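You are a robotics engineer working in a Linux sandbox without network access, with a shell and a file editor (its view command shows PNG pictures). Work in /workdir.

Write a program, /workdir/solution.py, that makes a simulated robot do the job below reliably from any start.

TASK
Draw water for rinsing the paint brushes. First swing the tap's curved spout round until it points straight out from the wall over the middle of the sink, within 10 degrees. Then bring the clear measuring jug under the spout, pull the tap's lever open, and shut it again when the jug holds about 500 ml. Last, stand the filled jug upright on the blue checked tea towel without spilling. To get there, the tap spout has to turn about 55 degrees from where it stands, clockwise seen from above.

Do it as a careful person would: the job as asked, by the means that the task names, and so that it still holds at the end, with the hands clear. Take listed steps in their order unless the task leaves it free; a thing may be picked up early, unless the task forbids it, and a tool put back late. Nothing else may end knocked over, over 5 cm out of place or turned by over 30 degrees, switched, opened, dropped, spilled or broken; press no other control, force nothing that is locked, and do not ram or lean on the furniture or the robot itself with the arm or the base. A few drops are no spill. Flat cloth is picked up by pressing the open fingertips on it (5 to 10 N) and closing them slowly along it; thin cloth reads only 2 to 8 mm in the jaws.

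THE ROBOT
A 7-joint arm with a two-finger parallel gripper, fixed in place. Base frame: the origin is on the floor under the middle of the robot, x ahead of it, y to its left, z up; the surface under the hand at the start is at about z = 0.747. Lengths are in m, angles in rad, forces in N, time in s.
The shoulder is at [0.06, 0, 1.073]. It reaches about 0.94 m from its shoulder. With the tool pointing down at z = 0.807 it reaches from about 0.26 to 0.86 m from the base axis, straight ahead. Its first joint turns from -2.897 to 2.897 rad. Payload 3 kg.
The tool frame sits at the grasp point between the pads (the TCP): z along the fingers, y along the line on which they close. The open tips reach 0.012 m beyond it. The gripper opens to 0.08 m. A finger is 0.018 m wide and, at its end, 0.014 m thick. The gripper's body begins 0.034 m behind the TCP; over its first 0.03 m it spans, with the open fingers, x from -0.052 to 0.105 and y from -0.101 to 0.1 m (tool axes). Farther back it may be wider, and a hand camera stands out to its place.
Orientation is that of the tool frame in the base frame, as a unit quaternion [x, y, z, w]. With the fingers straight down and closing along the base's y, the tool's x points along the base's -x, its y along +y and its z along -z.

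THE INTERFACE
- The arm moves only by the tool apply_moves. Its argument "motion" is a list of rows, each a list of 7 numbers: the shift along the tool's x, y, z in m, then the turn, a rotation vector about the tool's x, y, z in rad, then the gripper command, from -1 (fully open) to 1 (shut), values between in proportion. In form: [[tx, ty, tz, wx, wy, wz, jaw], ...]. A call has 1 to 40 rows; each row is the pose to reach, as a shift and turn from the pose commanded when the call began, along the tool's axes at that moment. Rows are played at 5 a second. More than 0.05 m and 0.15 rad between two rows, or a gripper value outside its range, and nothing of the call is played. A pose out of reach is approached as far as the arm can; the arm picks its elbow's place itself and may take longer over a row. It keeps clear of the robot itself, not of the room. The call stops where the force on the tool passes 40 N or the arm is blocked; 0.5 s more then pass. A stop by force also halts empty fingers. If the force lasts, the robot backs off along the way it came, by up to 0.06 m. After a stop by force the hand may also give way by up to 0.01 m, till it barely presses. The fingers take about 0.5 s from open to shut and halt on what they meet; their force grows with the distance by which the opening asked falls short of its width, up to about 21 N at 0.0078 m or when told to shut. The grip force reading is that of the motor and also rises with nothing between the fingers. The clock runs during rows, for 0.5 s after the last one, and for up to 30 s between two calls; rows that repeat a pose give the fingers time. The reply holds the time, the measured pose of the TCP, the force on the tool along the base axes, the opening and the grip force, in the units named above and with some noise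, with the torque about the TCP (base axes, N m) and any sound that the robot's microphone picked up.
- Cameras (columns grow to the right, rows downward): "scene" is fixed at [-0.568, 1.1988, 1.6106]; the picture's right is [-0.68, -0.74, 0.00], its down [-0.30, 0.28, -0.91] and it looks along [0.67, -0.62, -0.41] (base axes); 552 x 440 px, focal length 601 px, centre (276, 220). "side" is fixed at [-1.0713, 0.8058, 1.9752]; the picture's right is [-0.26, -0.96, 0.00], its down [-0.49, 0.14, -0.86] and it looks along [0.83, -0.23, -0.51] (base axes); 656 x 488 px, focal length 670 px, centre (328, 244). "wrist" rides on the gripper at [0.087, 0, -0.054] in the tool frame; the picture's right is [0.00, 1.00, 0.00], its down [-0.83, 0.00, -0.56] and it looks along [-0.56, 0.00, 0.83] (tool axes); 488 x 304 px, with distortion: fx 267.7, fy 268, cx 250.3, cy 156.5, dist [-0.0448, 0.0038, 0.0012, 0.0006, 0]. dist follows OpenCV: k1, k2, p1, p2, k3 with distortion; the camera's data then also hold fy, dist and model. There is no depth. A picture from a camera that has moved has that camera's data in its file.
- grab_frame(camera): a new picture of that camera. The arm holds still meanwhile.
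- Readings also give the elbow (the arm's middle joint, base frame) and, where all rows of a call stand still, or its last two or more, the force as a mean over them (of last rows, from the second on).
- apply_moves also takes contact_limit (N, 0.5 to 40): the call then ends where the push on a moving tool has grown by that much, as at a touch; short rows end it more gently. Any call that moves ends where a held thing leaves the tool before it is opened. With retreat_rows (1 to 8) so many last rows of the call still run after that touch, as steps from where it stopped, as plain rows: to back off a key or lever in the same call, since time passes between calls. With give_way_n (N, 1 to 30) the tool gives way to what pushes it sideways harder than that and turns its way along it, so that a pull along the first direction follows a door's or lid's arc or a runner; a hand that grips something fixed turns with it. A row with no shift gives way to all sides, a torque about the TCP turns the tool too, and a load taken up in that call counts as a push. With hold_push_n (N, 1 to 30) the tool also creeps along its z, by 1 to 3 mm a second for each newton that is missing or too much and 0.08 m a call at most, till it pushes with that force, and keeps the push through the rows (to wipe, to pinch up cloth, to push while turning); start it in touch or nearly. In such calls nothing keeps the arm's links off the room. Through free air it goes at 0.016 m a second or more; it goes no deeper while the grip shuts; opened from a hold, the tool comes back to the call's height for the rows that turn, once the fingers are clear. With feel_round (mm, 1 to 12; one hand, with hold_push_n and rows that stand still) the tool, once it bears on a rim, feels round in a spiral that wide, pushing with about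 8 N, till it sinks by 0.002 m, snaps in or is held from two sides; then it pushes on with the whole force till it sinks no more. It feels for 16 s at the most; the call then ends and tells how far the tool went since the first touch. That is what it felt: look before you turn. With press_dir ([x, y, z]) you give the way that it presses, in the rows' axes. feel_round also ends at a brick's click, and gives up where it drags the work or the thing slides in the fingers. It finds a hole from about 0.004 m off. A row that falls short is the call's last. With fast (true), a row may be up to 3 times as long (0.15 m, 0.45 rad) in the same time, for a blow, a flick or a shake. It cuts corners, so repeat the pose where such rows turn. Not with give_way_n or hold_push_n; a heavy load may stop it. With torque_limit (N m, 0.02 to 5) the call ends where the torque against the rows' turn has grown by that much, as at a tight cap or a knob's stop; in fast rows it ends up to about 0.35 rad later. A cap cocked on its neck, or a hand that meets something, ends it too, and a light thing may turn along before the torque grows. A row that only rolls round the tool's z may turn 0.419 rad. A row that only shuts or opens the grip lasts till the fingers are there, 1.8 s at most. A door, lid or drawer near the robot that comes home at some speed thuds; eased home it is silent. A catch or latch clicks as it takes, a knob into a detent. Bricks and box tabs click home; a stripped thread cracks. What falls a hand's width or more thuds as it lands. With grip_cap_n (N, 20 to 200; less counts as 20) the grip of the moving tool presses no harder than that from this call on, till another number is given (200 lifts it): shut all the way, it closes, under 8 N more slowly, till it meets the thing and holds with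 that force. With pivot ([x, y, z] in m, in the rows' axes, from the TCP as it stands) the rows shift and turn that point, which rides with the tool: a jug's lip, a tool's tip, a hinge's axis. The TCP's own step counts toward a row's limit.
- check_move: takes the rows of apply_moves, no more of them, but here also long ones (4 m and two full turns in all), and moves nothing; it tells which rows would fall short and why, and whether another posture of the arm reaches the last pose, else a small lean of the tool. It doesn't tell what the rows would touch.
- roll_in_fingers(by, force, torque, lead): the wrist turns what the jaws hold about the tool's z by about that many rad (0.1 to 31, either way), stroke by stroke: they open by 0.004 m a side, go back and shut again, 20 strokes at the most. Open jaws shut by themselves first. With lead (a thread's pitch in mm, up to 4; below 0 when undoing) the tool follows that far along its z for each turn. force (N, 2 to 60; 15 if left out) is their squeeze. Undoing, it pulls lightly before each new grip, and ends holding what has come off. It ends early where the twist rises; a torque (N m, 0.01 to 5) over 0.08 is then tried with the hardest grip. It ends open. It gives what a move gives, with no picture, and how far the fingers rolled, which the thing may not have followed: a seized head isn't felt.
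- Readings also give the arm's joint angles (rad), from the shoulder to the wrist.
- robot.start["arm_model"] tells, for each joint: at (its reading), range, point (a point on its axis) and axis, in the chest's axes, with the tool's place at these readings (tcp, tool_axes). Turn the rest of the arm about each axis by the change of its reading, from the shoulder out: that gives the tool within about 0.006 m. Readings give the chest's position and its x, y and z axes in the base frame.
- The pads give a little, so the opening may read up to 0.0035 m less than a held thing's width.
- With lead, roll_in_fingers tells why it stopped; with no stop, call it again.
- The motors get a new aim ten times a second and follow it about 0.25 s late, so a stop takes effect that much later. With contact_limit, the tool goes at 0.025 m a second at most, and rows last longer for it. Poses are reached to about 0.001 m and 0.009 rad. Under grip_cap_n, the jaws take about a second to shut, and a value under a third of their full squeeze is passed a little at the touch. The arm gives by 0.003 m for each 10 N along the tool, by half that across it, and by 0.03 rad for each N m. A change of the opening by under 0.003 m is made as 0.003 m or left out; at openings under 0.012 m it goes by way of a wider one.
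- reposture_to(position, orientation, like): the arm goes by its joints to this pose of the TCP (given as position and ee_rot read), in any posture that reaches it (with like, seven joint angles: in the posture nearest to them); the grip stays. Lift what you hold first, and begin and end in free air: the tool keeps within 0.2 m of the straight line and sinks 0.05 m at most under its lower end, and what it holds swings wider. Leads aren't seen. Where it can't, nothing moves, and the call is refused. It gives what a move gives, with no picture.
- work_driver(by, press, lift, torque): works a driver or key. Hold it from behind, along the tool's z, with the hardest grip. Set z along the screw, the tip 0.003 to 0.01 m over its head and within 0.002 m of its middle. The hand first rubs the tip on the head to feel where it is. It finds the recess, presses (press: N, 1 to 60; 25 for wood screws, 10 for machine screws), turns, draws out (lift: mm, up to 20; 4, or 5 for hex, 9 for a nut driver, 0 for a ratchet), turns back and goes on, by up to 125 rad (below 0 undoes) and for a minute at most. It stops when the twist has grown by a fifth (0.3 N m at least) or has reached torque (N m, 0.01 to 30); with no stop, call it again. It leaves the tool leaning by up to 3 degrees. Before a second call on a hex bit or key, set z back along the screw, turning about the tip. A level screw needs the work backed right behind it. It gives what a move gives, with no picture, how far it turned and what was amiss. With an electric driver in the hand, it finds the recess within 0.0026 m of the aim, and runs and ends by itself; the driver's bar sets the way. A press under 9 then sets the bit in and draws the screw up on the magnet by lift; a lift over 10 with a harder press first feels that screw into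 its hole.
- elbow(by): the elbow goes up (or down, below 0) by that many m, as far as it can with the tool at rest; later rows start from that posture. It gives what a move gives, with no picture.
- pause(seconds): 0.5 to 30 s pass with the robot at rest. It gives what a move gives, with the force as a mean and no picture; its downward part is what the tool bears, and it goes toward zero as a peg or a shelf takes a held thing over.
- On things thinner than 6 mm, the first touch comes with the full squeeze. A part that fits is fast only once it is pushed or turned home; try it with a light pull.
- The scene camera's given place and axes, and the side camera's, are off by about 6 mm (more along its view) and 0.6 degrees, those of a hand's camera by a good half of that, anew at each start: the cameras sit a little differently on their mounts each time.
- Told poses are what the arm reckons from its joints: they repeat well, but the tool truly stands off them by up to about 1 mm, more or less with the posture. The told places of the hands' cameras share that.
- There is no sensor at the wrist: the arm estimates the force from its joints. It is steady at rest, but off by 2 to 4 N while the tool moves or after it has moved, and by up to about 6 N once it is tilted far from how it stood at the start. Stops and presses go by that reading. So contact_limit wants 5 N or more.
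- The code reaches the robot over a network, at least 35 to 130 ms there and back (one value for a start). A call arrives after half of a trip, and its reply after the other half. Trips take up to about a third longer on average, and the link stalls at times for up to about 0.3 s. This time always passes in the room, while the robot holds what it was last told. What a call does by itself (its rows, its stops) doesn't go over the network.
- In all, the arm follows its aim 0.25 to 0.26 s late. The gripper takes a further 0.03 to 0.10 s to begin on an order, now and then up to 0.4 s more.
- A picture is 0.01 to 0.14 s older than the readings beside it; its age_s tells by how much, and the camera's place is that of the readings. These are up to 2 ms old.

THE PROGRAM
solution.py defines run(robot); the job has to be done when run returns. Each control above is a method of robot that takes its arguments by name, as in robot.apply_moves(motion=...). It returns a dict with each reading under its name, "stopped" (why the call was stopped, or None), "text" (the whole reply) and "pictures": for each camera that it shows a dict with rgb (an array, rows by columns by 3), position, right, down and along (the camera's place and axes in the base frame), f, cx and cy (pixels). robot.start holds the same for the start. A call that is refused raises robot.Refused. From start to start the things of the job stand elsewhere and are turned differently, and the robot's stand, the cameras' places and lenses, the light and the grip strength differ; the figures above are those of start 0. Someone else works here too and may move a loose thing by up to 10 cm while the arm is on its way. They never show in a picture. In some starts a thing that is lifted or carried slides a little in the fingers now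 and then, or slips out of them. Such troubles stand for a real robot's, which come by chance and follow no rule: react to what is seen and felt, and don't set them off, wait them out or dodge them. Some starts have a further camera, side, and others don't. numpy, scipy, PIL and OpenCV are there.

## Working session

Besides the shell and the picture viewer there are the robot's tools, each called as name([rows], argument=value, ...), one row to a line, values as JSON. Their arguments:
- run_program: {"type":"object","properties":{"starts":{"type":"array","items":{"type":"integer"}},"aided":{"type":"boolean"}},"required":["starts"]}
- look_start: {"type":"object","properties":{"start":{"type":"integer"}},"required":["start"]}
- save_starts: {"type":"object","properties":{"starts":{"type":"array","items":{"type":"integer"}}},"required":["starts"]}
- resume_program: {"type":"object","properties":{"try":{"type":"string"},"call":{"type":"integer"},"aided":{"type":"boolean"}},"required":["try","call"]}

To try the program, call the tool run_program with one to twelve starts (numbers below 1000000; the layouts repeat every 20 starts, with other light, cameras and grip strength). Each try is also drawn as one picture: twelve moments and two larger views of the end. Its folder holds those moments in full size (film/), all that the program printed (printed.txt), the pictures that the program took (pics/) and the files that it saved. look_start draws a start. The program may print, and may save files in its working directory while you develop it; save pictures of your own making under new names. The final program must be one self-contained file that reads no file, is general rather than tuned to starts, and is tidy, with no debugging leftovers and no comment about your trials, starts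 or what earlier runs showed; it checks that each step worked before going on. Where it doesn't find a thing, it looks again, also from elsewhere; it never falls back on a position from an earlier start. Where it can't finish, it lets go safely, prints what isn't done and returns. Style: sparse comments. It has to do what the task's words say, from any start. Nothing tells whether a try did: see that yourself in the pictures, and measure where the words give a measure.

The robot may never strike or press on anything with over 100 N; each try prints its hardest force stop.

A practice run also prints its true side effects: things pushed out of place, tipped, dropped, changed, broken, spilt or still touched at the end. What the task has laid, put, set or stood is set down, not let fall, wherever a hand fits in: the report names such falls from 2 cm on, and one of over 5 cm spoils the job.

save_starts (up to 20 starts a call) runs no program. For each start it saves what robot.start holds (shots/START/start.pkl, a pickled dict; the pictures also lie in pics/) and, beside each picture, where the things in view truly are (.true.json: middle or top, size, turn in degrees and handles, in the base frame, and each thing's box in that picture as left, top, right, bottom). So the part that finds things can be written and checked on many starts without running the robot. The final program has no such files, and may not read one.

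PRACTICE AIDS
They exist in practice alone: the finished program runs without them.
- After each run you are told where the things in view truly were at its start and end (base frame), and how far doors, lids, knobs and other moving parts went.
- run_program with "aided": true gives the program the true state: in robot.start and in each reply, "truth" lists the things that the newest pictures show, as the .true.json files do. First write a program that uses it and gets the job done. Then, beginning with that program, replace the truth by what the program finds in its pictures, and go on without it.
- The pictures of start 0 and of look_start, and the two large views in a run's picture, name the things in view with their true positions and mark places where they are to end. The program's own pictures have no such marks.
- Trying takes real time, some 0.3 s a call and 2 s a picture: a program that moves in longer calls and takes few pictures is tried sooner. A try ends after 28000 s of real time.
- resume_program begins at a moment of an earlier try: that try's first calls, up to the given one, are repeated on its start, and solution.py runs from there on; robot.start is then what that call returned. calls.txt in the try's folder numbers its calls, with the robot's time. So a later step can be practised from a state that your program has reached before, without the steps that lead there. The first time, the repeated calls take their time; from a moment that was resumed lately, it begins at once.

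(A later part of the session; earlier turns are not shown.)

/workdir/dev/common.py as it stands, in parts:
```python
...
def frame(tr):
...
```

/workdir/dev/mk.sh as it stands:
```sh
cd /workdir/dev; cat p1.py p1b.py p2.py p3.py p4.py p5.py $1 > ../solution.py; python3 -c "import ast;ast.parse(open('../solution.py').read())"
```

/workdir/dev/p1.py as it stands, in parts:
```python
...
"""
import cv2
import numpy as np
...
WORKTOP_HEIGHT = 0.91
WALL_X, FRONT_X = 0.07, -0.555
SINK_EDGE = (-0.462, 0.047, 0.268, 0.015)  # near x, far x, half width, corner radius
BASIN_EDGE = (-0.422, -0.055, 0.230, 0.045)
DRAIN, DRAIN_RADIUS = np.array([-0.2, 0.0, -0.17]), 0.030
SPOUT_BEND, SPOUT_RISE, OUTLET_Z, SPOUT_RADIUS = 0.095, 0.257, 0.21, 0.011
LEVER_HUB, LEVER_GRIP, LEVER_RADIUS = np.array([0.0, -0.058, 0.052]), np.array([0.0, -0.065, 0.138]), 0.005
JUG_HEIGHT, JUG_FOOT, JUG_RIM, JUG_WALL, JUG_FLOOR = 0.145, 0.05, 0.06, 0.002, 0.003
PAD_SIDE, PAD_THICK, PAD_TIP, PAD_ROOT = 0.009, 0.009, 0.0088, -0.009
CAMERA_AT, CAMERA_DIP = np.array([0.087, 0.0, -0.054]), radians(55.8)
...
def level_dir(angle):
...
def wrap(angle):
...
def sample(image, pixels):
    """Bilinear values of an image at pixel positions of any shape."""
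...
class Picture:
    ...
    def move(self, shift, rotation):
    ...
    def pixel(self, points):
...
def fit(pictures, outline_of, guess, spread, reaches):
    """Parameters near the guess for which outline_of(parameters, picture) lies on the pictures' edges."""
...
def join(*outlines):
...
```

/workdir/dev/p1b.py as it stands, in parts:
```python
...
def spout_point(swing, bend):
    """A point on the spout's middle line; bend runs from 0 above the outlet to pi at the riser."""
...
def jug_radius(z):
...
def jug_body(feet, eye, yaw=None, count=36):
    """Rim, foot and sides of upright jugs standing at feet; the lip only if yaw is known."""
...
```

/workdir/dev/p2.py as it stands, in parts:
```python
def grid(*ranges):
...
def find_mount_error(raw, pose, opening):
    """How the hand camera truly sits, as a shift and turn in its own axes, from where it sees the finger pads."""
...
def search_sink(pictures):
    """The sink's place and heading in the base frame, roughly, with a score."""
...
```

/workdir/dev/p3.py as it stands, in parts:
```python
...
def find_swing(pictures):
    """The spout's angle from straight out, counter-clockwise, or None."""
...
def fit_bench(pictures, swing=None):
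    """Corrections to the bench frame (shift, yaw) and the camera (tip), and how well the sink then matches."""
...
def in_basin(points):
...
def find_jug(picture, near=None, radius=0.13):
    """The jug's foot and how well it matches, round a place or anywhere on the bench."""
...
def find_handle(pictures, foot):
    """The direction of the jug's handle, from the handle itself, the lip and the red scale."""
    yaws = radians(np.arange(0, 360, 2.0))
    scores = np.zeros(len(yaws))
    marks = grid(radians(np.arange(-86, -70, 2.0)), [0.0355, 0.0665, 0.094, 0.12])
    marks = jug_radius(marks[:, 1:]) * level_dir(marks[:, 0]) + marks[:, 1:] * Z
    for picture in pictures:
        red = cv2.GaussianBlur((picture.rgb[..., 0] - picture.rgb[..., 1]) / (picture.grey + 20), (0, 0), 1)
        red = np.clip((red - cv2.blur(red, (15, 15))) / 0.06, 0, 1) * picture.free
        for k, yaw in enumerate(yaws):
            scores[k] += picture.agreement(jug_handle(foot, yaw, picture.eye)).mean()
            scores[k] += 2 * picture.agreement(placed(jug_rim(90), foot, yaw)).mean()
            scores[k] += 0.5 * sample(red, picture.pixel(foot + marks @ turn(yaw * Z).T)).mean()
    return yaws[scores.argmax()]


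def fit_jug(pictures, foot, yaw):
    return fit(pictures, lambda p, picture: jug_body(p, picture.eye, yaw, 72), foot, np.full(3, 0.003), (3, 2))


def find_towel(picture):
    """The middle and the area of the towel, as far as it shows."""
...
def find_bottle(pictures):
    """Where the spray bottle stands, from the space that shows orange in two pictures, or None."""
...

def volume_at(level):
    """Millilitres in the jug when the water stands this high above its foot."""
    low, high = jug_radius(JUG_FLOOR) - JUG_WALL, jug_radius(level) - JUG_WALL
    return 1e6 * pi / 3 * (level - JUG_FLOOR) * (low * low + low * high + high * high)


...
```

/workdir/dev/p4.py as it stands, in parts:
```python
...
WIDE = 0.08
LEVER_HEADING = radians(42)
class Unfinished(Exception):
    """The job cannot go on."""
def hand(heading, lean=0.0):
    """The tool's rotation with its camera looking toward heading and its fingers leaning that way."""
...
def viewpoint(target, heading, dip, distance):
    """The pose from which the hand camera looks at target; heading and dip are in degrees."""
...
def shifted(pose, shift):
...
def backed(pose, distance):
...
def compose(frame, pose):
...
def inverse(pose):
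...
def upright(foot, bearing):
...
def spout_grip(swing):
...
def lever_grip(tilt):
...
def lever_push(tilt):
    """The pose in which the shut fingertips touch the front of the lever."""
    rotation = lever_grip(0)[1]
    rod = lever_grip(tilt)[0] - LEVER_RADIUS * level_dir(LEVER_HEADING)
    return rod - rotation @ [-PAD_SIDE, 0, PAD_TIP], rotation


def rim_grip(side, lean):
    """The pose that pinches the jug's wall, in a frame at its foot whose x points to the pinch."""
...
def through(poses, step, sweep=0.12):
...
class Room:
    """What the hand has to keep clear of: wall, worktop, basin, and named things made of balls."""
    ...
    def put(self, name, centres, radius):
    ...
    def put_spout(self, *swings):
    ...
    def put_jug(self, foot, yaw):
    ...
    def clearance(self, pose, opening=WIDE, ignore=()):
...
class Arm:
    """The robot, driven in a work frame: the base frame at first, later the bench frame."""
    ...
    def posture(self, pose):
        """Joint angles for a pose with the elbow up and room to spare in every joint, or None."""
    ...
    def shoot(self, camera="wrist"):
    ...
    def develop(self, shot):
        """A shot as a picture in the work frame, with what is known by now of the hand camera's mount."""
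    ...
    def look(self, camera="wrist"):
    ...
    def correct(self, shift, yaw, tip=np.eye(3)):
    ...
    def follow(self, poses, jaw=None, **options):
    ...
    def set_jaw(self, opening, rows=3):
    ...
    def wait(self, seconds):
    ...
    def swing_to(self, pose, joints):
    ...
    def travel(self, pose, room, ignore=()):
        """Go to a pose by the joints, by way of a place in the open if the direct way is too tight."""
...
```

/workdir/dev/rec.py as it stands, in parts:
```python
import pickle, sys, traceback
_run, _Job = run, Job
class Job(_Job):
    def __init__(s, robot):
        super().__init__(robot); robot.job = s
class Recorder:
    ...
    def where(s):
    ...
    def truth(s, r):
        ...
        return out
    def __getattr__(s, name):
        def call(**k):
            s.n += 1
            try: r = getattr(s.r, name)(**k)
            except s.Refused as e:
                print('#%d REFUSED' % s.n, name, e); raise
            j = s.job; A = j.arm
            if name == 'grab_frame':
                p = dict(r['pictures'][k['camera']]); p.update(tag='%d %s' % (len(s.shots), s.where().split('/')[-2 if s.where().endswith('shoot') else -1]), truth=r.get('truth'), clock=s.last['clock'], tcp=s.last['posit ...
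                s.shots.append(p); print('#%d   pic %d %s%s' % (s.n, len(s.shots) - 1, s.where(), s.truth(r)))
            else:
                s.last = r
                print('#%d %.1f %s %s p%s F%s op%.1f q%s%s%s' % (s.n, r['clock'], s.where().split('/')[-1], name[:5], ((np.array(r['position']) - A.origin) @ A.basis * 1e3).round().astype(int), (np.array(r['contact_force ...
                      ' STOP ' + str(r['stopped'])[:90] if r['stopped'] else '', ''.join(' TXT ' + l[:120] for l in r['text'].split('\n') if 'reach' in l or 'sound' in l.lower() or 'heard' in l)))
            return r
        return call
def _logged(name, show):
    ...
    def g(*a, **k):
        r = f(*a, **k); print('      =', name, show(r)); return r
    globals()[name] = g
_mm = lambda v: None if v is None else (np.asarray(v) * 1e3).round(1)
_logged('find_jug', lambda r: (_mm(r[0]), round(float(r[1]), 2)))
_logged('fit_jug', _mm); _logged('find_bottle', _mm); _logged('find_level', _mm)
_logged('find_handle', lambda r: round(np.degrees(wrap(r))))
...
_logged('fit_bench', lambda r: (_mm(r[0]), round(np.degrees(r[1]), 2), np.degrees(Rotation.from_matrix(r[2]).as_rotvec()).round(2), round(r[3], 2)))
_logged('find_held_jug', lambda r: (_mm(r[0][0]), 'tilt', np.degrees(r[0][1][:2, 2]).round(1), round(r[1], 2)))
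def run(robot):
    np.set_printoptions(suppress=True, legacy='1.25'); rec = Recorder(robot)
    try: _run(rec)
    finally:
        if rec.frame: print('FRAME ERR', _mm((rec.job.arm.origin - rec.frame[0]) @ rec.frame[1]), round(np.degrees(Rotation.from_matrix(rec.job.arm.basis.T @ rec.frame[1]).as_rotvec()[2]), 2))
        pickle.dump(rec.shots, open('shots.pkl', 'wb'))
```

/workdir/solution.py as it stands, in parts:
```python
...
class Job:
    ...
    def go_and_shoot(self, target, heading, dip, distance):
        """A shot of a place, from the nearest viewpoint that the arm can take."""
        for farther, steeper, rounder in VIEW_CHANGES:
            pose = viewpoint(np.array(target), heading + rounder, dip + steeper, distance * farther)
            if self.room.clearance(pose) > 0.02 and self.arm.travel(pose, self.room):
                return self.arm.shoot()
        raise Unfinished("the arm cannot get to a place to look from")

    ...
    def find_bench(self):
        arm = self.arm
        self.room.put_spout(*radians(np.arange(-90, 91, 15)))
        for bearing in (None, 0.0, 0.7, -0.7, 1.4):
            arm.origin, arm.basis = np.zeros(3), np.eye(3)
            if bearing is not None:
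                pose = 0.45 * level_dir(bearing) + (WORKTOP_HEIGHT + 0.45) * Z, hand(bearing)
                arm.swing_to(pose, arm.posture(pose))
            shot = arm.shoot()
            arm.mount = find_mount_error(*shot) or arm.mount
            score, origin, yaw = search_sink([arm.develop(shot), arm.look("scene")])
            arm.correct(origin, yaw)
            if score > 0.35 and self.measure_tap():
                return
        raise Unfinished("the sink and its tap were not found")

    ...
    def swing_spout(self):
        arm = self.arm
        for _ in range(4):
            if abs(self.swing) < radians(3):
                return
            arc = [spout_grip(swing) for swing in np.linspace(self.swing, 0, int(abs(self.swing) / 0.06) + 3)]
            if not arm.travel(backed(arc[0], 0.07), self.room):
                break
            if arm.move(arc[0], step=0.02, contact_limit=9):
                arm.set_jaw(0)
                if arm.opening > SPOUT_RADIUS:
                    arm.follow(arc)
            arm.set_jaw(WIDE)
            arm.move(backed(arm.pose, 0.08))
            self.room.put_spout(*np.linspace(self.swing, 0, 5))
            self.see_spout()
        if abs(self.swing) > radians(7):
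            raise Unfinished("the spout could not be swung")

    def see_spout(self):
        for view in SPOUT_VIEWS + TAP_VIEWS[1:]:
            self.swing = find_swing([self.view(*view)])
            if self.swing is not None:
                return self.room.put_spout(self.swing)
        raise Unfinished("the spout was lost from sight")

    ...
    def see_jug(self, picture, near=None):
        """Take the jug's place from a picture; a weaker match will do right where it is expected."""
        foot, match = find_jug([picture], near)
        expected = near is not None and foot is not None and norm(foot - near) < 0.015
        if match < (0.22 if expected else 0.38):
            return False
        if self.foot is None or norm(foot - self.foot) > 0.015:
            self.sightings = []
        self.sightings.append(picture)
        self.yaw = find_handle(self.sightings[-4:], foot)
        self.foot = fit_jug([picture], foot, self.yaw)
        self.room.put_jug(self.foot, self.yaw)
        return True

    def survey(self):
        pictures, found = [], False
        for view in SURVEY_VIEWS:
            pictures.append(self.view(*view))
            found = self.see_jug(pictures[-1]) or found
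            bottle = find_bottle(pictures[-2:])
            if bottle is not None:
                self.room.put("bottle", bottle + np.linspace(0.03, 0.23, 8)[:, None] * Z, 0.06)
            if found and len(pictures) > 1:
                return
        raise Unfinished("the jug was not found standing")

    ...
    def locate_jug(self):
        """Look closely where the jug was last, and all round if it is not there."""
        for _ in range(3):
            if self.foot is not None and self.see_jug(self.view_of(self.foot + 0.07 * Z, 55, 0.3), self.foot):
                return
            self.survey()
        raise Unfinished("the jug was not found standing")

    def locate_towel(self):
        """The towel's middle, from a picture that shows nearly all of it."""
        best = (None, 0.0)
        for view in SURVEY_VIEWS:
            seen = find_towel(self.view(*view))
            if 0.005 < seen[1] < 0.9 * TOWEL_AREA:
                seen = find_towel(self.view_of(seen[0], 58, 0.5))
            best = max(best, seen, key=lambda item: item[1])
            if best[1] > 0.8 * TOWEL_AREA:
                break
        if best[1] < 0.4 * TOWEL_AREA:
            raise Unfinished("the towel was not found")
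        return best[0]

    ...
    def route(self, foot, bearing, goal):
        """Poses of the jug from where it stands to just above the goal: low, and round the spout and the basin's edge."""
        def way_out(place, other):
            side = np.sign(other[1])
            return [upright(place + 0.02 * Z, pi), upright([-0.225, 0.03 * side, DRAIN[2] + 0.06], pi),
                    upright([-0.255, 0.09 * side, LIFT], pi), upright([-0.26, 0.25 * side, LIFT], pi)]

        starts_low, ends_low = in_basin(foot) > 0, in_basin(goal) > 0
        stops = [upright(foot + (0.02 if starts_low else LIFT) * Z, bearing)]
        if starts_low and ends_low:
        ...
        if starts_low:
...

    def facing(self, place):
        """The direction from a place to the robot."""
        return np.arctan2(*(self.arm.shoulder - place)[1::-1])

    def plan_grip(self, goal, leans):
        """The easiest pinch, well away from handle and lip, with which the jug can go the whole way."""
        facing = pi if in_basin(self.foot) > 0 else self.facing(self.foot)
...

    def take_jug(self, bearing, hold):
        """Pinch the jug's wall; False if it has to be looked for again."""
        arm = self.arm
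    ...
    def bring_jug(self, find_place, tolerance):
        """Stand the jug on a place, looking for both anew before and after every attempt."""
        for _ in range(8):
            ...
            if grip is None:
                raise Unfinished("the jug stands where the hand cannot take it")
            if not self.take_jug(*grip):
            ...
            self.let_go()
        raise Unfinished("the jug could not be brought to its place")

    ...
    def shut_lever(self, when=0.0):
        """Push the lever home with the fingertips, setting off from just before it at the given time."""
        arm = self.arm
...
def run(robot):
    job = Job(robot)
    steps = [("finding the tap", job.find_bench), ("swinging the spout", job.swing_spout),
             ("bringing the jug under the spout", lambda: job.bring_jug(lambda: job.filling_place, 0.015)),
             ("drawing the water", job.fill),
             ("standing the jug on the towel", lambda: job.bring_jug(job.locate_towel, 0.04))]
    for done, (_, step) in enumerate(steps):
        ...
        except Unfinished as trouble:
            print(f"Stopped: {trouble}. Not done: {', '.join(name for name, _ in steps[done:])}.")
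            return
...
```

```bash
cd /workdir/runs; for s in 1 2 4 5 7 8 9 10 11 12 13; do echo "== $s $(grep FRAME 011_start$s/printed.txt)"; grep -E "shut_lever apply" 011_start$s/printed.txt | awk '{printf "%s ", $2; for(i=5;i<=NF;i++){ if($i ~ /^op/) break; printf "%s ", $i}; printf "| "}'; echo; grep -E "open_lever apply" 011_start$s/printed.txt | sed -n 2,4p | awk '{printf "%s ", $2; for(i=5;i<=NF;i++){ if($i ~ /^q/) break; printf "%s ", $i}; printf "| "}'; grep -m1 "read_volume JUG" 011_start$s/printed.txt | grep -o "lever [0-9.-]*"; done
```

```text
== 1 FRAME ERR [ 2.4 -0.5  0.9] -0.05
101.2 p[-42 -76 127] F[ 0 -2 1] | 104.5 p[-37 -76 128] F[ 1 -1 1] | 106.8 p[-24 -76 130] F[ 0 -1 0] | 108.5 p[-18 -77 131] F[-3 -2 3] | 109.7 p[-19 -77 131] F[-2 -1 1] | 110.8 p[-59 -76 130] F[1 0 0] | 
79.8 p[ 1 -65 138] F[ 0 -1 2] op39.9 | 81.3 p[ -2 -63 138] F[-8 2 2] op11.7 | 84.2 p[-21 -63 136] F[-12 4 2] op11.4 | lever 13.3
== 2 FRAME ERR [ 3.7 -0.7  1.6] -0.01
100.3 p[-42 -76 127] F[-2 -2 -1] | 105.4 p[-19 -78 131] F[-5 -3 -1] | 106.6 p[-19 -78 131] F[-5 -4 -1] | 107.5 p[-59 -76 130] F[ 1 -2 0] | 
78.5 p[ 0 -65 138] F[-1 -2 -2] op39.9 | 79.9 p[ -2 -63 138] F[-8 3 0] op11.8 | 82.6 p[-21 -63 136] F[-14 2 -1] op11.4 | lever 12.8
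== 4 FRAME ERR [ 1.6 -0.3  0.6] 0.04
99.2 p[-42 -76 128] F[-1 3 1] | 103.7 p[-16 -78 131] F[-4 2 0] | 104.9 p[-17 -78 131] F[-5 1 0] | 106.1 p[-56 -76 131] F[-2 2 -1] | 
77.0 p[ 0 -64 138] F[-2 2 0] op39.9 | 78.4 p[ -2 -63 138] F[-7 5 1] op11.8 | 81.2 p[-20 -63 136] F[-10 8 0] op11.8 | lever 13.0
== 5 FRAME ERR [ 2.5 -2.1  1. ] 0.32
100.8 p[-43 -76 127] F[ 0 -1 1] | 104.8 p[-33 -76 129] F[0 0 2] | 107.2 p[-17 -78 131] F[-1 0 1] | 108.4 p[-17 -77 131] F[0 0 3] | 109.4 p[-56 -75 130] F[1 1 2] | 
79.1 p[ 0 -65 138] F[ 0 -2 2] op40.2 | 80.4 p[ -2 -62 138] F[-10 4 3] op11.7 | 83.2 p[-21 -62 136] F[-9 7 3] op11.3 | lever 12.9
== 7 FRAME ERR [ 2.4 -0.2  1.6] 0.08
97.1 p[-42 -76 127] F[ 0 3 -2] | 101.4 p[-20 -77 131] F[ 1 2 -1] | 102.9 p[-18 -77 131] F[-2 1 0] | 103.8 p[-58 -76 131] F[1 3 1] | 
75.0 p[ 0 -65 138] F[ 0 3 -3] op40.0 | 76.4 p[ -2 -64 138] F[-7 5 -1] op11.6 | 79.1 p[-21 -63 136] F[-11 5 0] op11.2 | lever 13.0
== 8 FRAME ERR [ 2.5 -0.5  0.7] -0.04
121.6 p[-42 -77 128] F[ 5 -1 1] | 124.7 p[-34 -76 129] F[ 5 0 -1] | 126.3 p[-29 -77 130] F[ 5 -2 -1] | 128.4 p[-17 -78 131] F[ 3 -2 2] | 129.6 p[-17 -78 131] F[ 3 -3 1] | 130.5 p[-56 -75 130] F[5 0 0] | 
99.1 p[ 0 -65 138] F[4 0 0] op39.9 | 100.4 p[ -2 -64 138] F[-1 1 0] op11.8 | 103.2 p[-21 -63 136] F[-7 4 1] op11.8 | lever 12.9
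== 9 FRAME ERR [ 4.9 -0.6  1. ] 0.33
96.3 p[-42 -77 128] F[ 1 -2 4] | 101.1 p[-20 -78 130] F[-1 -4 4] | 102.3 p[-20 -78 131] F[-2 -3 4] | 103.2 p[-59 -76 131] F[ 1 -2 3] | 
73.9 p[ 0 -65 138] F[ 1 -2 4] op39.9 | 75.2 p[ -2 -63 138] F[-7 2 4] op11.8 | 78.0 p[-21 -63 136] F[-11 4 6] op11.8 | lever 12.8
== 10 FRAME ERR [ 3.1 -0.8  1.1] 0.11
123.7 p[-43 -76 128] F[-2 -4 2] | 126.9 p[-18 -78 131] F[-4 -5 1] | 128.1 p[-18 -78 131] F[ 0 -5 1] | 129.1 p[-57 -75 130] F[ 3 -3 1] | 
102.2 p[ 0 -65 138] F[ 1 -1 1] op40.0 | 103.6 p[ -2 -62 138] F[-3 0 0] op11.5 | 106.4 p[-21 -62 136] F[-13 3 2] op11.5 | lever 13.2
== 11 FRAME ERR [5.8 2.1 2.5] 0.09
95.0 p[-43 -76 127] F[0 3 1] | 99.5 p[-24 -77 130] F[0 3 2] | 100.8 p[-23 -77 130] F[-2 1 1] | 101.9 p[-63 -76 130] F[1 3 0] | 
74.8 p[ 0 -65 139] F[2 3 3] op40.0 | 76.2 p[ -2 -63 138] F[-4 5 2] op11.4 | 78.9 p[-20 -63 137] F[-8 7 4] op11.4 | lever 13.1
== 12 FRAME ERR [-1.  -2.5 -0.2] -0.05
96.2 p[-43 -76 127] F[-1 -1 0] | 101.9 p[-12 -78 132] F[-2 -4 0] | 103.0 p[-13 -77 132] F[-2 -4 1] | 104.0 p[-52 -75 132] F[ 0 -2 1] | 
76.1 p[ 0 -65 138] F[ 1 -3 1] op39.9 | 77.4 p[ -1 -64 138] F[ 0 -1 1] op11.9 | 80.2 p[-22 -64 135] F[-10 1 1] op11.6 | lever 14.2
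== 13 FRAME ERR [ 1.5 -0.2  0.7] 0.13
127.9 p[-43 -75 127] F[-3 -1 3] | 132.4 p[-17 -78 131] F[-4 -1 4] | 133.6 p[-17 -77 131] F[-7 -2 5] | 134.5 p[-57 -76 130] F[-1 0 4] | 
105.9 p[ 0 -65 138] F[-2 0 4] op40.0 | 107.2 p[ -1 -64 138] F[-6 1 5] op11.8 | 110.0 p[-21 -64 135] F[-10 3 4] op11.5 | lever 13.4
```

```bash
cd /workdir/dev; mkdir -p old; cp p*.py rec.py old/; python3 - <<'E'
s=open('p1.py').read()
s=s.replace("SINK_EDGE = (-0.462, 0.047,","SINK_EDGE = (-0.459, 0.050,").replace("BASIN_EDGE = (-0.422, -0.055,","BASIN_EDGE = (-0.419, -0.052,").replace("np.array([-0.2, 0.0, -0.17])","np.array([-0.197, 0.0, -0.17])")
s=s.replace("JUG_HEIGHT, JUG_FOOT, JUG_RIM, JUG_WALL, JUG_FLOOR = 0.145, 0.05, 0.06, 0.002, 0.003\n","JUG_HEIGHT, JUG_FOOT, JUG_RIM, JUG_WALL = 0.145, 0.05, 0.06, 0.002\nSCALE_Z, SCALE_ML = (0.003, 0.0355, 0.0665, 0.094, 0.12), (0, 250, 500, 750, 1000)\n")
open('p1.py','w').write(s)
s=open('p3.py').read()
s=s.replace("[0.0355, 0.0665, 0.094, 0.12])","SCALE_Z[1:])")
a=s.index('def volume_at(')
s=s[:a]+'''def find_volume(picture, foot):
    """Millilitres in the jug, from the height at which the water's tint ends on the near and the far wall."""
    heights = np.arange(0, JUG_HEIGHT, 0.0005)
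    around = np.arctan2(*(picture.eye - foot)[1::-1]) + np.r_[np.linspace(-1.1, 1.1, 60), np.linspace(2, 2 * pi - 2, 60)]
    wall = foot + (jug_radius(heights) - JUG_WALL)[:, None, None] * level_dir(around) + heights[:, None, None] * Z
    tint = np.float32(np.log(sample(picture.rgb, picture.pixel(wall)) + 5) @ [-1, 0.5, 0.5])
    unmarked = cv2.erode(np.float32(cv2.blur(tint, (3, 3)) > np.median(tint) - 0.09), np.ones((23, 3)))
    step = unmarked * cv2.filter2D(tint, -1, np.r_[np.ones(8), 0, -np.ones(8)][:, None] / 8)
    near, far = (step[:, half].sum(1) / (unmarked[:, half].sum(1) + 10) for half in (slice(60), slice(60, None)))
    high = far.argmax()
    low = np.argmin(near + (np.abs(heights - heights[high] + 0.003) > 0.007))
    if far[high] - near[low] < 0.025:
        return 0.0
    return np.interp((heights[high] + heights[low]) / 2, SCALE_Z, SCALE_ML)
'''
s=s.replace('''def fit_jug(pictures, foot, yaw):
    return fit(pictures, lambda p, picture: jug_body(p, picture.eye, yaw, 72), foot,''','''def fit_jug(picture, foot, yaw):
    return fit([picture], lambda p, _: jug_body(p, picture.eye, yaw, 72), foot,''')
open('p3.py','w').write(s)
s=open('p4.py').read()
s=s.replace("    rod = lever_grip(tilt)[0] - LEVER_RADIUS * level_dir(LEVER_HEADING)\n","    rod = lever_grip(tilt)[0] - LEVER_RADIUS * level_dir(LEVER_HEADING) - 0.003 * X\n")
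open('p4.py','w').write(s)
E
cat > p5.py <<'E'


# ---------------------------------------------------------------- the job

WANTED_ML, TOLERATED_ML = 500, 30
LIFT, HOVER = 0.035, 0.065
TOWEL_AREA = 0.33 * 0.23
FULL_TILT, GENTLE_TILT, GENTLE_FLOW = radians(28), radians(8), 13.0  # ml per second
WAY_TO_LEVER, SHUTTING_TIME = 5.0, 1.3  # seconds
BESIDE_TAP = np.array([-0.17, -0.17, 0.12]), hand(LEVER_HEADING, radians(60))

# Views as target, heading, dip and distance, and the changes to try where the arm cannot take one.
TAP_VIEWS = [((-0.2, 0, 0), 0, 62, 0.54), ((-0.1, -0.03, 0.16), -35, 36, 0.46), ((-0.1, -0.05, 0.16), 25, 36, 0.46)]
SPOUT_VIEWS = [((-0.1, 0, 0.16), 0, 36, 0.46), ((-0.1, 0, 0.16), -30, 36, 0.46)]
SURVEY_VIEWS = [((-0.22, 0.38, 0.04), 45, 55, 0.46), ((-0.25, 0.42, 0.04), 10, 66, 0.48), ((-0.24, 0, -0.08), 0, 62, 0.5),
                ((-0.3, 0.65, 0.04), 50, 50, 0.5), ((-0.25, -0.45, 0.04), -40, 55, 0.5)]
VIEW_CHANGES = [(farther, steeper, rounder) for farther in (1, 1.2, 1.45, 0.85)
                for steeper in (0, -10, 10) for rounder in (0, -20, 20)]


class Job:
    def __init__(self, robot):
        self.arm, self.room = Arm(robot), Room()
        self.swing = None
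        self.foot, self.yaw, self.sightings = None, 0.0, []
        self.hold = None  # while the jug is held: the hand's pose in the frame of rim_grip
        self.tilt = 0.0  # how far the lever may stand open
        self.volume = 0.0

    def go_and_shoot(self, target, heading, dip, distance):
        """A shot of a place, from the nearest viewpoint that the arm can take."""
        for farther, steeper, rounder in VIEW_CHANGES:
            pose = viewpoint(np.array(target), heading + rounder, dip + steeper, distance * farther)
            if self.room.clearance(pose) > 0.02 and self.arm.travel(pose, self.room):
                return self.arm.shoot()
        raise Unfinished("the arm cannot get to a place to look from")

    def view(self, *view):
        return self.arm.develop(self.go_and_shoot(*view))

    def view_of(self, place, dip, distance):
        return self.view(place, np.degrees(wrap(self.facing(place) + pi)), dip, distance)

    def facing(self, place):
        """The direction from a place to the robot."""
        return np.arctan2(*(self.arm.shoulder - place)[1::-1])

    # The sink and the spout

    def find_bench(self):
        arm = self.arm
        self.room.put_spout(*radians(np.arange(-90, 91, 15)))
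        for bearing in (None, 0.0, 0.7, -0.7, 1.4):
            arm.origin, arm.basis = np.zeros(3), np.eye(3)
            if bearing is not None:
                pose = 0.45 * level_dir(bearing) + (WORKTOP_HEIGHT + 0.45) * Z, hand(bearing)
                arm.swing_to(pose, arm.posture(pose))
            shot = arm.shoot()
            arm.mount = find_mount_error(*shot) or arm.mount
            score, origin, yaw = search_sink([arm.develop(shot), arm.look("scene")])
            arm.correct(origin, yaw)
            if score > 0.35 and self.measure_tap():
                return
        raise Unfinished("the sink and its tap were not found")

    def measure_tap(self):
        arm = self.arm
        shots = [self.go_and_shoot(*view) for view in TAP_VIEWS]
        *correction, match = fit_bench([arm.develop(shot) for shot in shots])
        if match < 0.35:
            return False
        arm.correct(*correction)
        pictures = [arm.develop(shot) for shot in shots]
        swing = find_swing(pictures[1:])
        if swing is None:
            return False
        arm.correct(*fit_bench(pictures, swing)[:3])
        self.swing = swing
        self.room.put_spout(swing)
        return True

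    def see_spout(self):
        for view in SPOUT_VIEWS + TAP_VIEWS[1:]:
            swing = find_swing([self.view(*view)])
            if swing is not None:
                self.swing = swing
                self.room.put_spout(swing)
                return
        raise Unfinished("the spout was lost from sight")

    def swing_spout(self, tolerance=radians(3)):
        arm = self.arm
        for _ in range(4):
            if abs(self.swing) < tolerance:
                return
            arc = [spout_grip(swing) for swing in np.linspace(self.swing, 0, int(abs(self.swing) / 0.06) + 3)]
            if not arm.travel(backed(arc[0], 0.07), self.room):
                break
            if arm.move(arc[0], step=0.02, contact_limit=9):
                arm.set_jaw(0)
                if arm.opening > SPOUT_RADIUS:
                    arm.follow(arc)
            arm.set_jaw(WIDE)
            arm.move(backed(arm.pose, 0.08))
            self.room.put_spout(*np.linspace(self.swing, 0, 5))
            self.see_spout()
        if abs(self.swing) > radians(8):
            raise Unfinished("the spout could not be swung")

    @property
    def filling_place(self):
        return DRAIN + spout_point(self.swing, np.zeros(())) * Y

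    # Finding the loose things

    def see_jug(self, picture, near, radius=0.13):
        """Take the jug's place from a picture; a weaker match will do right where it is expected."""
        foot, match = find_jug(picture, near, radius)
        expected = foot is not None and norm(foot - near) < 0.015
        if match < (0.2 if expected else 0.34):
            return False
        self.sightings = (self.sightings[-2:] if expected else []) + [picture]
        self.yaw = find_handle(self.sightings, foot)
        self.foot = fit_jug(picture, foot, self.yaw)
        self.room.put_jug(self.foot, self.yaw)
        return True

    def survey(self):
        """Look over the bench for the jug, and for the tall bottle that the arm must miss."""
        pictures, best = [], (None, 0.3)
        for view in SURVEY_VIEWS:
            pictures.append(self.view(*view))
            best = max(best, find_jug(pictures[-1]), key=lambda item: item[1])
            bottle = find_bottle(pictures[-2:])
            if bottle is not None:
                self.room.put("bottle", bottle + np.linspace(0.03, 0.23, 8)[:, None] * Z, 0.06)
            if best[1] > 0.42 and len(pictures) > 1:
                break
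        self.foot, self.sightings = best[0], []
        if self.foot is not None:
            for picture in pictures:
                self.see_jug(picture, best[0], 0.006)

    def locate_jug(self):
        """Look closely where the jug was last, and all round if it is not there."""
        for _ in range(6):
            last = self.foot
            if last is None or not self.see_jug(self.view_of(last + 0.07 * Z, 55, 0.3), last):
                self.survey()
            elif norm(self.foot - last) < 0.04:
                return
        raise Unfinished("the jug was not found standing")

    def locate_towel(self):
        """The towel's middle, from a picture that shows nearly all of it."""
        best = (None, 0.0)
        for view in SURVEY_VIEWS:
            seen = find_towel(self.view(*view))
            if 0.005 < seen[1] < 0.9 * TOWEL_AREA:
                seen = find_towel(self.view_of(seen[0], 58, 0.5))
            best = max(best, seen, key=lambda item: item[1])
            if best[1] > 0.8 * TOWEL_AREA:
                break
        if best[1] < 0.4 * TOWEL_AREA:
            raise Unfinished("the towel was not found")
        return best[0]

    # Carrying the jug

    def route(self, bearing, goal):
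        """Poses of the jug from where it stands to just above the goal: low, and round the spout and the basin's edge."""
        def way_out(place, other):
            side = np.sign(other[1])
            return [upright(place + 0.02 * Z, pi), upright([-0.222, 0.03 * side, DRAIN[2] + 0.06], pi),
                    upright([-0.252, 0.09 * side, LIFT], pi), upright([-0.257, 0.25 * side, LIFT], pi)]

        foot = self.foot
        starts_low, ends_low = in_basin(foot) > 0, in_basin(goal) > 0
        stops = [upright(foot + (0.02 if starts_low else LIFT) * Z, bearing)]
        if starts_low and ends_low:
            return stops + way_out(goal, foot)[:1]
        if starts_low:
            return stops + way_out(foot, goal)[1:] + [upright(goal + LIFT * Z, self.facing(goal))]
        if ends_low:
            off_wall = [upright([-0.13, foot[1], LIFT], bearing)] if foot[0] > -0.12 else []
            return stops + off_wall + way_out(goal, foot)[::-1]
        return stops + [upright(goal + LIFT * Z, bearing)]

    def plan_grip(self, goal, leans):
        """The easiest pinch, well away from handle and lip, with which the jug can go the whole way."""
        facing = pi if in_basin(self.foot) > 0 else self.facing(self.foot)
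        options = grid(radians(np.arange(-100, 101, 5)), [1, -1], radians(leans))
        askew = np.abs(np.abs(wrap(facing + options[:, 0] - self.yaw)) - pi / 2)
        costs = np.abs(options[:, 0]) + 0.7 * askew + 6 * options[:, 2] + 0.15 * options[:, 1]
        for k in np.argsort(costs):
            bearing, hold = facing + options[k, 0], rim_grip(*options[k, 1:])
            pinch = compose(upright(self.foot, bearing), hold)
            if askew[k] > radians(48) or self.room.clearance(pinch, 0.05, ["jug"]) < 0.01:
                continue
            stops = [compose(stop, hold) for stop in self.route(bearing, goal)]
            if (all(self.arm.posture(pose) is not None for pose in [shifted(pinch, HOVER * Z), pinch] + stops)
                    and all(self.room.clearance(pose, 0.005, ["jug", "handle"]) > 0.01 for pose in through(stops, 0.04))):
                return bearing, hold
        return None

    def take_jug(self, bearing, hold):
        """Pinch the jug's wall; False if it has to be looked for again."""
        arm, planned = self.arm, self.foot
        if not arm.travel(compose(upright(planned + HOVER * Z, bearing), hold), self.room):
            return False
        if (not self.see_jug(arm.look(), planned) or norm(self.foot - planned) > 0.015
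                or abs(abs(wrap(bearing - self.yaw)) - pi / 2) > radians(58)):
            return False
        pinch = compose(upright(self.foot, bearing), hold)
        arm.move(shifted(pinch, (HOVER - 0.01) * Z), jaw=0.05)
        if arm.move(pinch, step=0.02, contact_limit=7):
            arm.set_jaw(0, 5)
            if self.holding:
                self.hold, self.sightings = hold, []
                return True
        self.let_go()
        return False

    @property
    def holding(self):
        return 0.0015 < self.arm.opening < 0.012

    @property
    def held_pose(self):
        return compose(self.arm.pose, inverse(self.hold))

    def carry(self, stops):
        return all(self.arm.move(compose(stop, self.hold), step=0.025, sweep=0.08) and self.holding for stop in stops)

    def set_down(self):
        """Lower the jug until it bears on what lies under it, and let go."""
        ground = DRAIN[2] if in_basin(self.held_pose[0]) > 0 else 0.0
        for limit in (5, 7, 10):
            height = self.held_pose[0][2] - ground
            if not self.holding or height < 0.004:
                break
            self.arm.move(shifted(self.arm.pose, -(height + 0.02) * Z), step=0.004, contact_limit=limit)
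        self.foot, self.hold = np.r_[self.held_pose[0][:2], ground], None
        self.let_go()

    def let_go(self):
        arm = self.arm
        if arm.opening > 0.0015:
            arm.set_jaw(0.045, 4)
        arm.move(shifted(arm.pose, (HOVER - 0.01) * Z), step=0.02)
        arm.set_jaw(WIDE, 1)

    def bring_jug(self, find_place, tolerance):
        """Stand the jug on a place, looking for both anew before and after every attempt."""
        for _ in range(10):
            goal = find_place()
            self.locate_jug()
            if norm((self.foot - goal)[:2]) < tolerance:
                return
            grip = self.plan_grip(goal, [0, 10])
            if grip is None:  # fetch it nearer first, with a leaning hand
                goal = self.foot - 0.13 * X
                grip = self.plan_grip(goal, [0, 10, 20, 28, 35])
            if grip is None:
                raise Unfinished("the jug stands where the hand cannot take it")
            if self.take_jug(*grip):
                self.carry(self.route(grip[0], goal))
                self.set_down()
        raise Unfinished("the jug could not be brought to its place")

    def bring_under_spout(self):
        self.bring_jug(lambda: self.filling_place, 0.015)

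    def bring_to_towel(self):
        self.bring_jug(self.locate_towel, 0.04)

    # The water

    @property
    def watch(self):
        return viewpoint(self.filling_place + 0.07 * Z, 45, 34, 0.25)

    def work_lever(self, *stages):
        """Grip the lever, take it through each stage (a tilt to go to, seconds to stay) and let go."""
        arm, last = self.arm, 0.0
        arm.move(BESIDE_TAP, backed(lever_grip(0), 0.05), jaw=0.04)
        worked = arm.move(lever_grip(0), step=0.02, contact_limit=9)
        if worked:
            arm.set_jaw(0)
            worked = arm.opening > LEVER_RADIUS
        for tilt, seconds in stages:
            if not worked:
                break
            way = np.linspace(last, tilt, int(abs(tilt - last) / 0.09) + 2)[1:]
            worked = arm.follow([lever_grip(angle) for angle in [*way] + [tilt] * int(5 * seconds)])
            self.tilt, last = tilt if worked else max(tilt, last), tilt
        arm.set_jaw(0.04, 2)
        arm.move(backed(arm.pose, 0.04))
        return worked

    def shut_lever(self, when=0.0):
        """Push the lever home with the fingertips, setting off from just before it at the given time."""
        arm = self.arm
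        arm.move(BESIDE_TAP, lever_push(max(self.tilt, GENTLE_TILT) + 0.15), jaw=0)
        if when - arm.clock > 0.3:
            arm.wait(when - arm.clock)
        arm.move(lever_push(0.02), step=0.005, contact_limit=20)
        for _ in range(4):
            before = arm.pose[0]
            arm.move(lever_push(-0.12), step=0.0015, contact_limit=14)
            if norm(arm.pose[0] - before) < 0.0015:
                break
        self.tilt = 0.0
        arm.move(shifted(arm.pose, -0.04 * X), BESIDE_TAP)
        arm.move(self.watch, jaw=WIDE)

    def watch_level(self):
        """Follow the rising water; the time at which to shut the tap."""
        arm, times, volumes, due = self.arm, [], [], np.inf
        arm.move(BESIDE_TAP, self.watch, jaw=WIDE)
        while arm.clock < due - WAY_TO_LEVER:
            picture = arm.look()
            if find_jug(picture, self.foot, 0.006)[1] < 0.28:
                return 0.0
            times.append(arm.clock)
            volumes.append(find_volume(picture, self.foot))
            if len(times) > 4:
                rate, offset = theilslopes(volumes, times, method="joint")[:2]
                if rate < 2:
                    return 0.0
                due = (WANTED_ML - offset) / rate - SHUTTING_TIME
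            arm.wait(0.5)
        return due

    def settled_volume(self):
        """The millilitres in the jug once they no longer rise; None if it is not under the spout."""
        arm = self.arm
        if not arm.travel(self.watch, self.room):
            raise Unfinished("the arm cannot get to where the jug's scale shows")
        for _ in range(3):
            volumes = []
            for seconds in (1, 5):
                arm.wait(seconds)
                picture = arm.look()
                if not self.see_jug(picture, self.foot) or norm((self.foot - self.filling_place)[:2]) > 0.025:
                    return None
                volumes.append(find_volume(picture, self.foot))
            if volumes[1] < volumes[0] + 15:
                return volumes[1]
            self.shut_lever()
        raise Unfinished("the tap could not be shut")

    def fill(self):
        for _ in range(8):
            volume = self.settled_volume()
            if volume is None:
                self.bring_under_spout()
            elif volume > WANTED_ML - TOLERATED_ML:
                self.volume = volume
                return
            elif volume > 150:
                self.work_lever((GENTLE_TILT + 0.04, (WANTED_ML - volume) / GENTLE_FLOW), (0.0, 0))
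                self.shut_lever()
            elif self.work_lever((FULL_TILT, 0), (GENTLE_TILT, 0.2)):
                self.shut_lever(self.watch_level())
            else:
                self.shut_lever()
                self.measure_tap()
        raise Unfinished("the jug could not be filled")

    # The end

    def check_all(self):
        self.see_spout()
        self.swing_spout(radians(7))
        self.bring_to_towel()

    def give_up(self):
        if self.hold is not None:
            self.set_down()
        if self.tilt:
            self.shut_lever()
        self.arm.set_jaw(WIDE)


def run(robot):
    job = Job(robot)
    steps = [("finding the tap", job.find_bench), ("swinging the spout", job.swing_spout),
             ("bringing the jug under the spout", job.bring_under_spout), ("drawing the water", job.fill),
             ("standing the jug on the towel", job.bring_to_towel), ("the last check", job.check_all)]
    for done, (_, step) in enumerate(steps):
        try:
            step()
        except (Unfinished, robot.Refused) as trouble:
            print(f"Stopped: {trouble}. Not done: {', '.join(name for name, _ in steps[done:])}.")
            with suppress(robot.Refused):
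                job.give_up()
            return
    verdict = "Done" if job.volume < WANTED_ML + 2 * TOLERATED_ML else "Not done as asked, too much water"
    print(f"{verdict}: the jug stands on the towel with {job.volume:.0f} ml, the spout is {np.degrees(job.swing):.0f} degrees off.")
E
sed -i 's/^import cv2$/from contextlib import suppress\n\nimport cv2/' p1.py
python3 - <<'E'
s=open('/workdir/dev/rec.py').read()
s=s.replace("_run, _Job = run, Job\n","_run, _Job = run, Job\n_LOG = []\ndef log(*a): _LOG.append(' '.join(map(str, a)))\n")
s=s.replace("print('#%d REFUSED'","log('#%d REFUSED'").replace("; print('#%d   pic","; log('#%d   pic").replace("print('#%d %.1f %s","log('#%d %.1f %s").replace("print('      =', name","log('      =', name")
s=s.replace(", handle=j.handle","").replace("; _logged('find_level', _mm)","; _logged('find_volume', lambda r: round(float(r)))")
s=s[:s.index("_logged('find_held_jug'")]+'''def run(robot):
    np.set_printoptions(suppress=True, legacy='1.25'); rec = Recorder(robot)
    try: _run(rec)
    finally:
        if rec.frame: log('FRAME ERR', _mm((rec.job.arm.origin - rec.frame[0]) @ rec.frame[1]), round(np.degrees(Rotation.from_matrix(rec.job.arm.basis.T @ rec.frame[1]).as_rotvec()[2]), 2))
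        pickle.dump(rec.shots, open('shots.pkl', 'wb')); open('log.txt', 'w').write('\\n'.join(_LOG) + '\\n')
'''
s=s.replace("def __getattr__(s, name):\n        def call(**k):","def __getattr__(s, name):\n        def call(**k):")
s=s.replace("' STOP ' + str(r['stopped'])[:90] if r['stopped'] else '', ''.join(","(' STOP ' + str(r['stopped'])[:90] if r['stopped'] else '') + (s.truth(r) if s.where().split('/')[-1] in ('carry', 'set_down', 'let_go', 'work_lever', 'shut_lever') else ''), ''.join(")
open('/workdir/dev/rec.py','w').write(s)
E
sh mk.sh rec.py; cat rec.py | sed -n 30,50p
```

```text
        if 'tea towel' in T: out += ' towel %s' % ((np.array(T['tea towel']['centre']) - o) @ R * 1e3)[:2].round().astype(int)
        return out
    def __getattr__(s, name):
        def call(**k):
            s.n += 1
            try: r = getattr(s.r, name)(**k)
            except s.Refused as e:
                log('#%d REFUSED' % s.n, name, e); raise
            j = s.job; A = j.arm
            if name == 'grab_frame':
                p = dict(r['pictures'][k['camera']]); p.update(tag='%d %s' % (len(s.shots), s.where().split('/')[-2 if s.where().endswith('shoot') else -1]), truth=r.get('truth'), clock=s.last['clock'], tcp=s.last['position'], rot=s.last['ee_rot'], opening=s.last['opening'], origin=A.origin, basis=A.basis, mount=A.mount, foot=j.foot, hold=j.hold, where=s.where())
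                s.shots.append(p); log('#%d   pic %d %s%s' % (s.n, len(s.shots) - 1, s.where(), s.truth(r)))
            else:
                s.last = r
                log('#%d %.1f %s %s p%s F%s op%.1f q%s%s%s' % (s.n, r['clock'], s.where().split('/')[-1], name[:5], ((np.array(r['position']) - A.origin) @ A.basis * 1e3).round().astype(int), (np.array(r['contact_force']) @ A.basis).round().astype(int), r['opening'] * 1e3, np.round(r['joint angles'], 2).tolist() if 'lever' in s.where() else '%.1f' % r['joint angles'][2],
                      (' STOP ' + str(r['stopped'])[:90] if r['stopped'] else '') + (s.truth(r) if s.where().split('/')[-1] in ('carry', 'set_down', 'let_go', 'work_lever', 'shut_lever') else ''), ''.join(' TXT ' + l[:120] for l in r['text'].split('\n') if 'reach' in l or 'sound' in l.lower() or 'heard' in l)))
            return r
        return call
def _logged(name, show):
    f = globals()[name]
    def g(*a, **k):
```

```bash
cd /workdir/dev; python3 - <<'E'
s=open('p5.py').read()
s=s.replace('''        return all(self.arm.move(compose(stop, self.hold), step=0.025, sweep=0.08) and self.holding for stop in stops)
''','''        """Take the jug through the stops; where the way is blocked, take it back."""
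        poses = [compose(stop, self.hold) for stop in stops]
        for passed, pose in enumerate(poses):
            arrived = self.arm.move(pose, step=0.025, sweep=0.08)
            if not self.holding:
                return
            if not arrived:
                self.arm.move(*poses[:passed][::-1], step=0.025, sweep=0.08)
                return
''')
a=s.index("    def fill(self):"); b=s.index("    # The end")
s=s[:a]+'''    def fill(self):
        """Watch the jug fill; a rest too small to be watched is timed."""
        for _ in range(8):
            volume = self.settled_volume()
            if volume is None:
                self.bring_under_spout()
                continue
            self.volume, missing = volume, WANTED_ML - volume
            if missing < TOLERATED_ML:
                return
            if missing < 230:
                worked = self.work_lever((GENTLE_TILT + LEVER_PLAY, missing / GENTLE_FLOW), (0.0, 0))
                self.shut_lever()
            else:
                worked = self.work_lever((FULL_TILT if missing > 400 else 2 * GENTLE_TILT, 0), (GENTLE_TILT, 0.2))
                self.shut_lever(self.watch_level() if worked else 0.0)
            if not worked:
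                self.measure_tap()
        raise Unfinished("the jug could not be filled")

'''+s[b:]
s=s.replace("FULL_TILT, GENTLE_TILT, GENTLE_FLOW = radians(28), radians(8), 13.0  # ml per second","FULL_TILT, GENTLE_TILT, LEVER_PLAY = radians(28), radians(8), radians(2)\nGENTLE_FLOW = 15.0  # ml per second, at most")
open('p5.py','w').write(s)
E
sh mk.sh rec.py
```

```text
(no output)
```

run_program(starts=[3,10,6,14], aided=true)

```text
start 3: the program ran to its end; ended at 182 s after 120 calls; force stops 0; side effects: none; picture: runs/012_start3/film.png
truly, at the start (base frame, m): tap spout middle [0.634, 0.473, 1.182], turned to 55.0 degrees (shut 0.0, open 60.0); measuring jug middle [0.133, 0.537, 0.982], turned 28.0 degrees; tea towel middle [-0.014, 0.69, 0.913], its own corners [[0.184, 0.728, 0.911], [0.18, 0.73, 0.913], [0.176, 0.724, 0.914], [0.172, 0.721, 0.916]], 26% lying open
truly, at the end (base frame, m): tap spout middle [0.566, 0.495, 1.182], turned to 0.4 degrees (shut 0.0, open 60.0); measuring jug middle [-0.001, 0.706, 0.986], turned 40.0 degrees; tea towel middle [-0.014, 0.69, 0.913], its own corners [[0.184, 0.728, 0.911], [0.18, 0.73, 0.913], [0.176, 0.724, 0.914], [0.172, 0.721, 0.916]], 26% lying open; spray bottle trigger middle [0.159, 0.913, 1.135], turned to -0.0 degrees (shut 0.0, open 20.0); spray bottle middle [0.133, 0.939, 1.045], turned 135.0 degrees
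truly, parts that move: tap spout turns from 0 (shut) to 60 (open) degrees: 55 at the start, 0.4 to 55 on the way, 0.4 at the end; tap lever turns from 0 (shut) to 40 (open) degrees: -0 at the start, -0 to 27.2 on the way, -0 at the end; spray bottle trigger turns from 0 (shut) to 20 (open) degrees: -0 at the start, -0 to -0 on the way, -0 at the end
Done: the jug stands on the towel with 516 ml, the spout is -0 degrees off.

start 10: the program ran to its end; ended at 233 s after 155 calls; force stops 0; side effects: none; picture: runs/012_start10/film.png
truly, at the start (base frame, m): tap spout middle [0.634, 0.473, 1.182], turned to 55.0 degrees (shut 0.0, open 60.0); measuring jug middle [0.329, 0.808, 0.982], turned -159.0 degrees; tea towel middle [-0.014, 0.69, 0.913], its own corners [[0.184, 0.728, 0.911], [0.18, 0.73, 0.913], [0.176, 0.724, 0.914], [0.172, 0.721, 0.916]], 26% lying open
truly, at the end (base frame, m): tap spout middle [0.566, 0.495, 1.182], turned to 0.5 degrees (shut 0.0, open 60.0); measuring jug middle [-0.025, 0.688, 0.986], turned -140.0 degrees; tea towel middle [-0.014, 0.69, 0.913], its own corners [[0.184, 0.728, 0.911], [0.18, 0.73, 0.913], [0.176, 0.724, 0.914], [0.172, 0.721, 0.916]], 26% lying open; spray bottle trigger middle [0.159, 0.913, 1.135], turned to -0.0 degrees (shut 0.0, open 20.0); spray bottle middle [0.133, 0.939, 1.045], turned 135.0 degrees
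truly, parts that move: tap spout turns from 0 (shut) to 60 (open) degrees: 55 at the start, 0.5 to 55 on the way, 0.5 at the end; tap lever turns from 0 (shut) to 40 (open) degrees: -0 at the start, -0 to 26.8 on the way, -0 at the end; spray bottle trigger turns from 0 (shut) to 20 (open) degrees: -0 at the start, -0 to -0 on the way, -0 at the end
Done: the jug stands on the towel with 518 ml, the spout is 0 degrees off.

start 6: the program ran to its end; ended at 183 s after 123 calls; force stops 0; side effects: none; picture: runs/012_start6/film.png
truly, at the start (base frame, m): tap spout middle [0.705, 0.403, 1.182], turned to 55.0 degrees (shut 0.0, open 60.0); measuring jug middle [0.225, 0.508, 0.982], turned -62.0 degrees; tea towel middle [0.056, 0.62, 0.913], its own corners [[0.255, 0.657, 0.911], [0.25, 0.659, 0.913], [0.247, 0.654, 0.914], [0.243, 0.65, 0.916]], 26% lying open
truly, at the end (base frame, m): tap spout middle [0.637, 0.424, 1.182], turned to 0.4 degrees (shut 0.0, open 60.0); measuring jug middle [0.067, 0.616, 0.986], turned -45.0 degrees; tea towel middle [0.056, 0.62, 0.913], its own corners [[0.255, 0.657, 0.911], [0.25, 0.659, 0.913], [0.247, 0.654, 0.914], [0.243, 0.65, 0.916]], 26% lying open; spray bottle middle [0.204, 0.868, 1.045], turned 135.0 degrees
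truly, parts that move: tap spout turns from 0 (shut) to 60 (open) degrees: 55 at the start, 0.4 to 55 on the way, 0.4 at the end; tap lever turns from 0 (shut) to 40 (open) degrees: -0 at the start, -0 to 27 on the way, -0 at the end; spray bottle trigger turns from 0 (shut) to 20 (open) degrees: -0 at the start, -0 to -0 on the way, -0 at the end
Done: the jug stands on the towel with 516 ml, the spout is 0 degrees off.

start 14: the program ran to its end; ended at 208 s after 142 calls; force stops 0; side effects: none; picture: runs/012_start14/film.png
truly, at the start (base frame, m): tap spout middle [0.733, -0.164, 1.182], turned to 55.0 degrees (shut 0.0, open 60.0); measuring jug middle [0.523, 0.272, 0.982], turned 152.0 degrees; tea towel middle [0.428, 0.448, 0.913], its own corners [[0.595, 0.334, 0.911], [0.593, 0.339, 0.913], [0.586, 0.338, 0.914], [0.581, 0.338, 0.916]], 26% lying open
truly, at the end (base frame, m): tap spout middle [0.7, -0.1, 1.182], turned to 0.5 degrees (shut 0.0, open 60.0); measuring jug middle [0.421, 0.462, 0.986], turned 137.0 degrees; tea towel middle [0.428, 0.448, 0.913], its own corners [[0.595, 0.334, 0.911], [0.593, 0.339, 0.913], [0.586, 0.338, 0.914], [0.581, 0.338, 0.916]], 26% lying open; spray bottle trigger middle [0.708, 0.484, 1.135], turned to -0.0 degrees (shut 0.0, open 20.0); spray bottle middle [0.708, 0.52, 1.045], turned 90.0 degrees
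truly, parts that move: tap spout turns from 0 (shut) to 60 (open) degrees: 55 at the start, 0.5 to 55 on the way, 0.5 at the end; tap lever turns from 0 (shut) to 40 (open) degrees: -0 at the start, -0 to 27.1 on the way, 0 at the end; spray bottle trigger turns from 0 (shut) to 20 (open) degrees: -0 at the start, -0 to -0 on the way, -0 at the end
Done: the jug stands on the towel with 520 ml, the spout is -0 degrees off.
```

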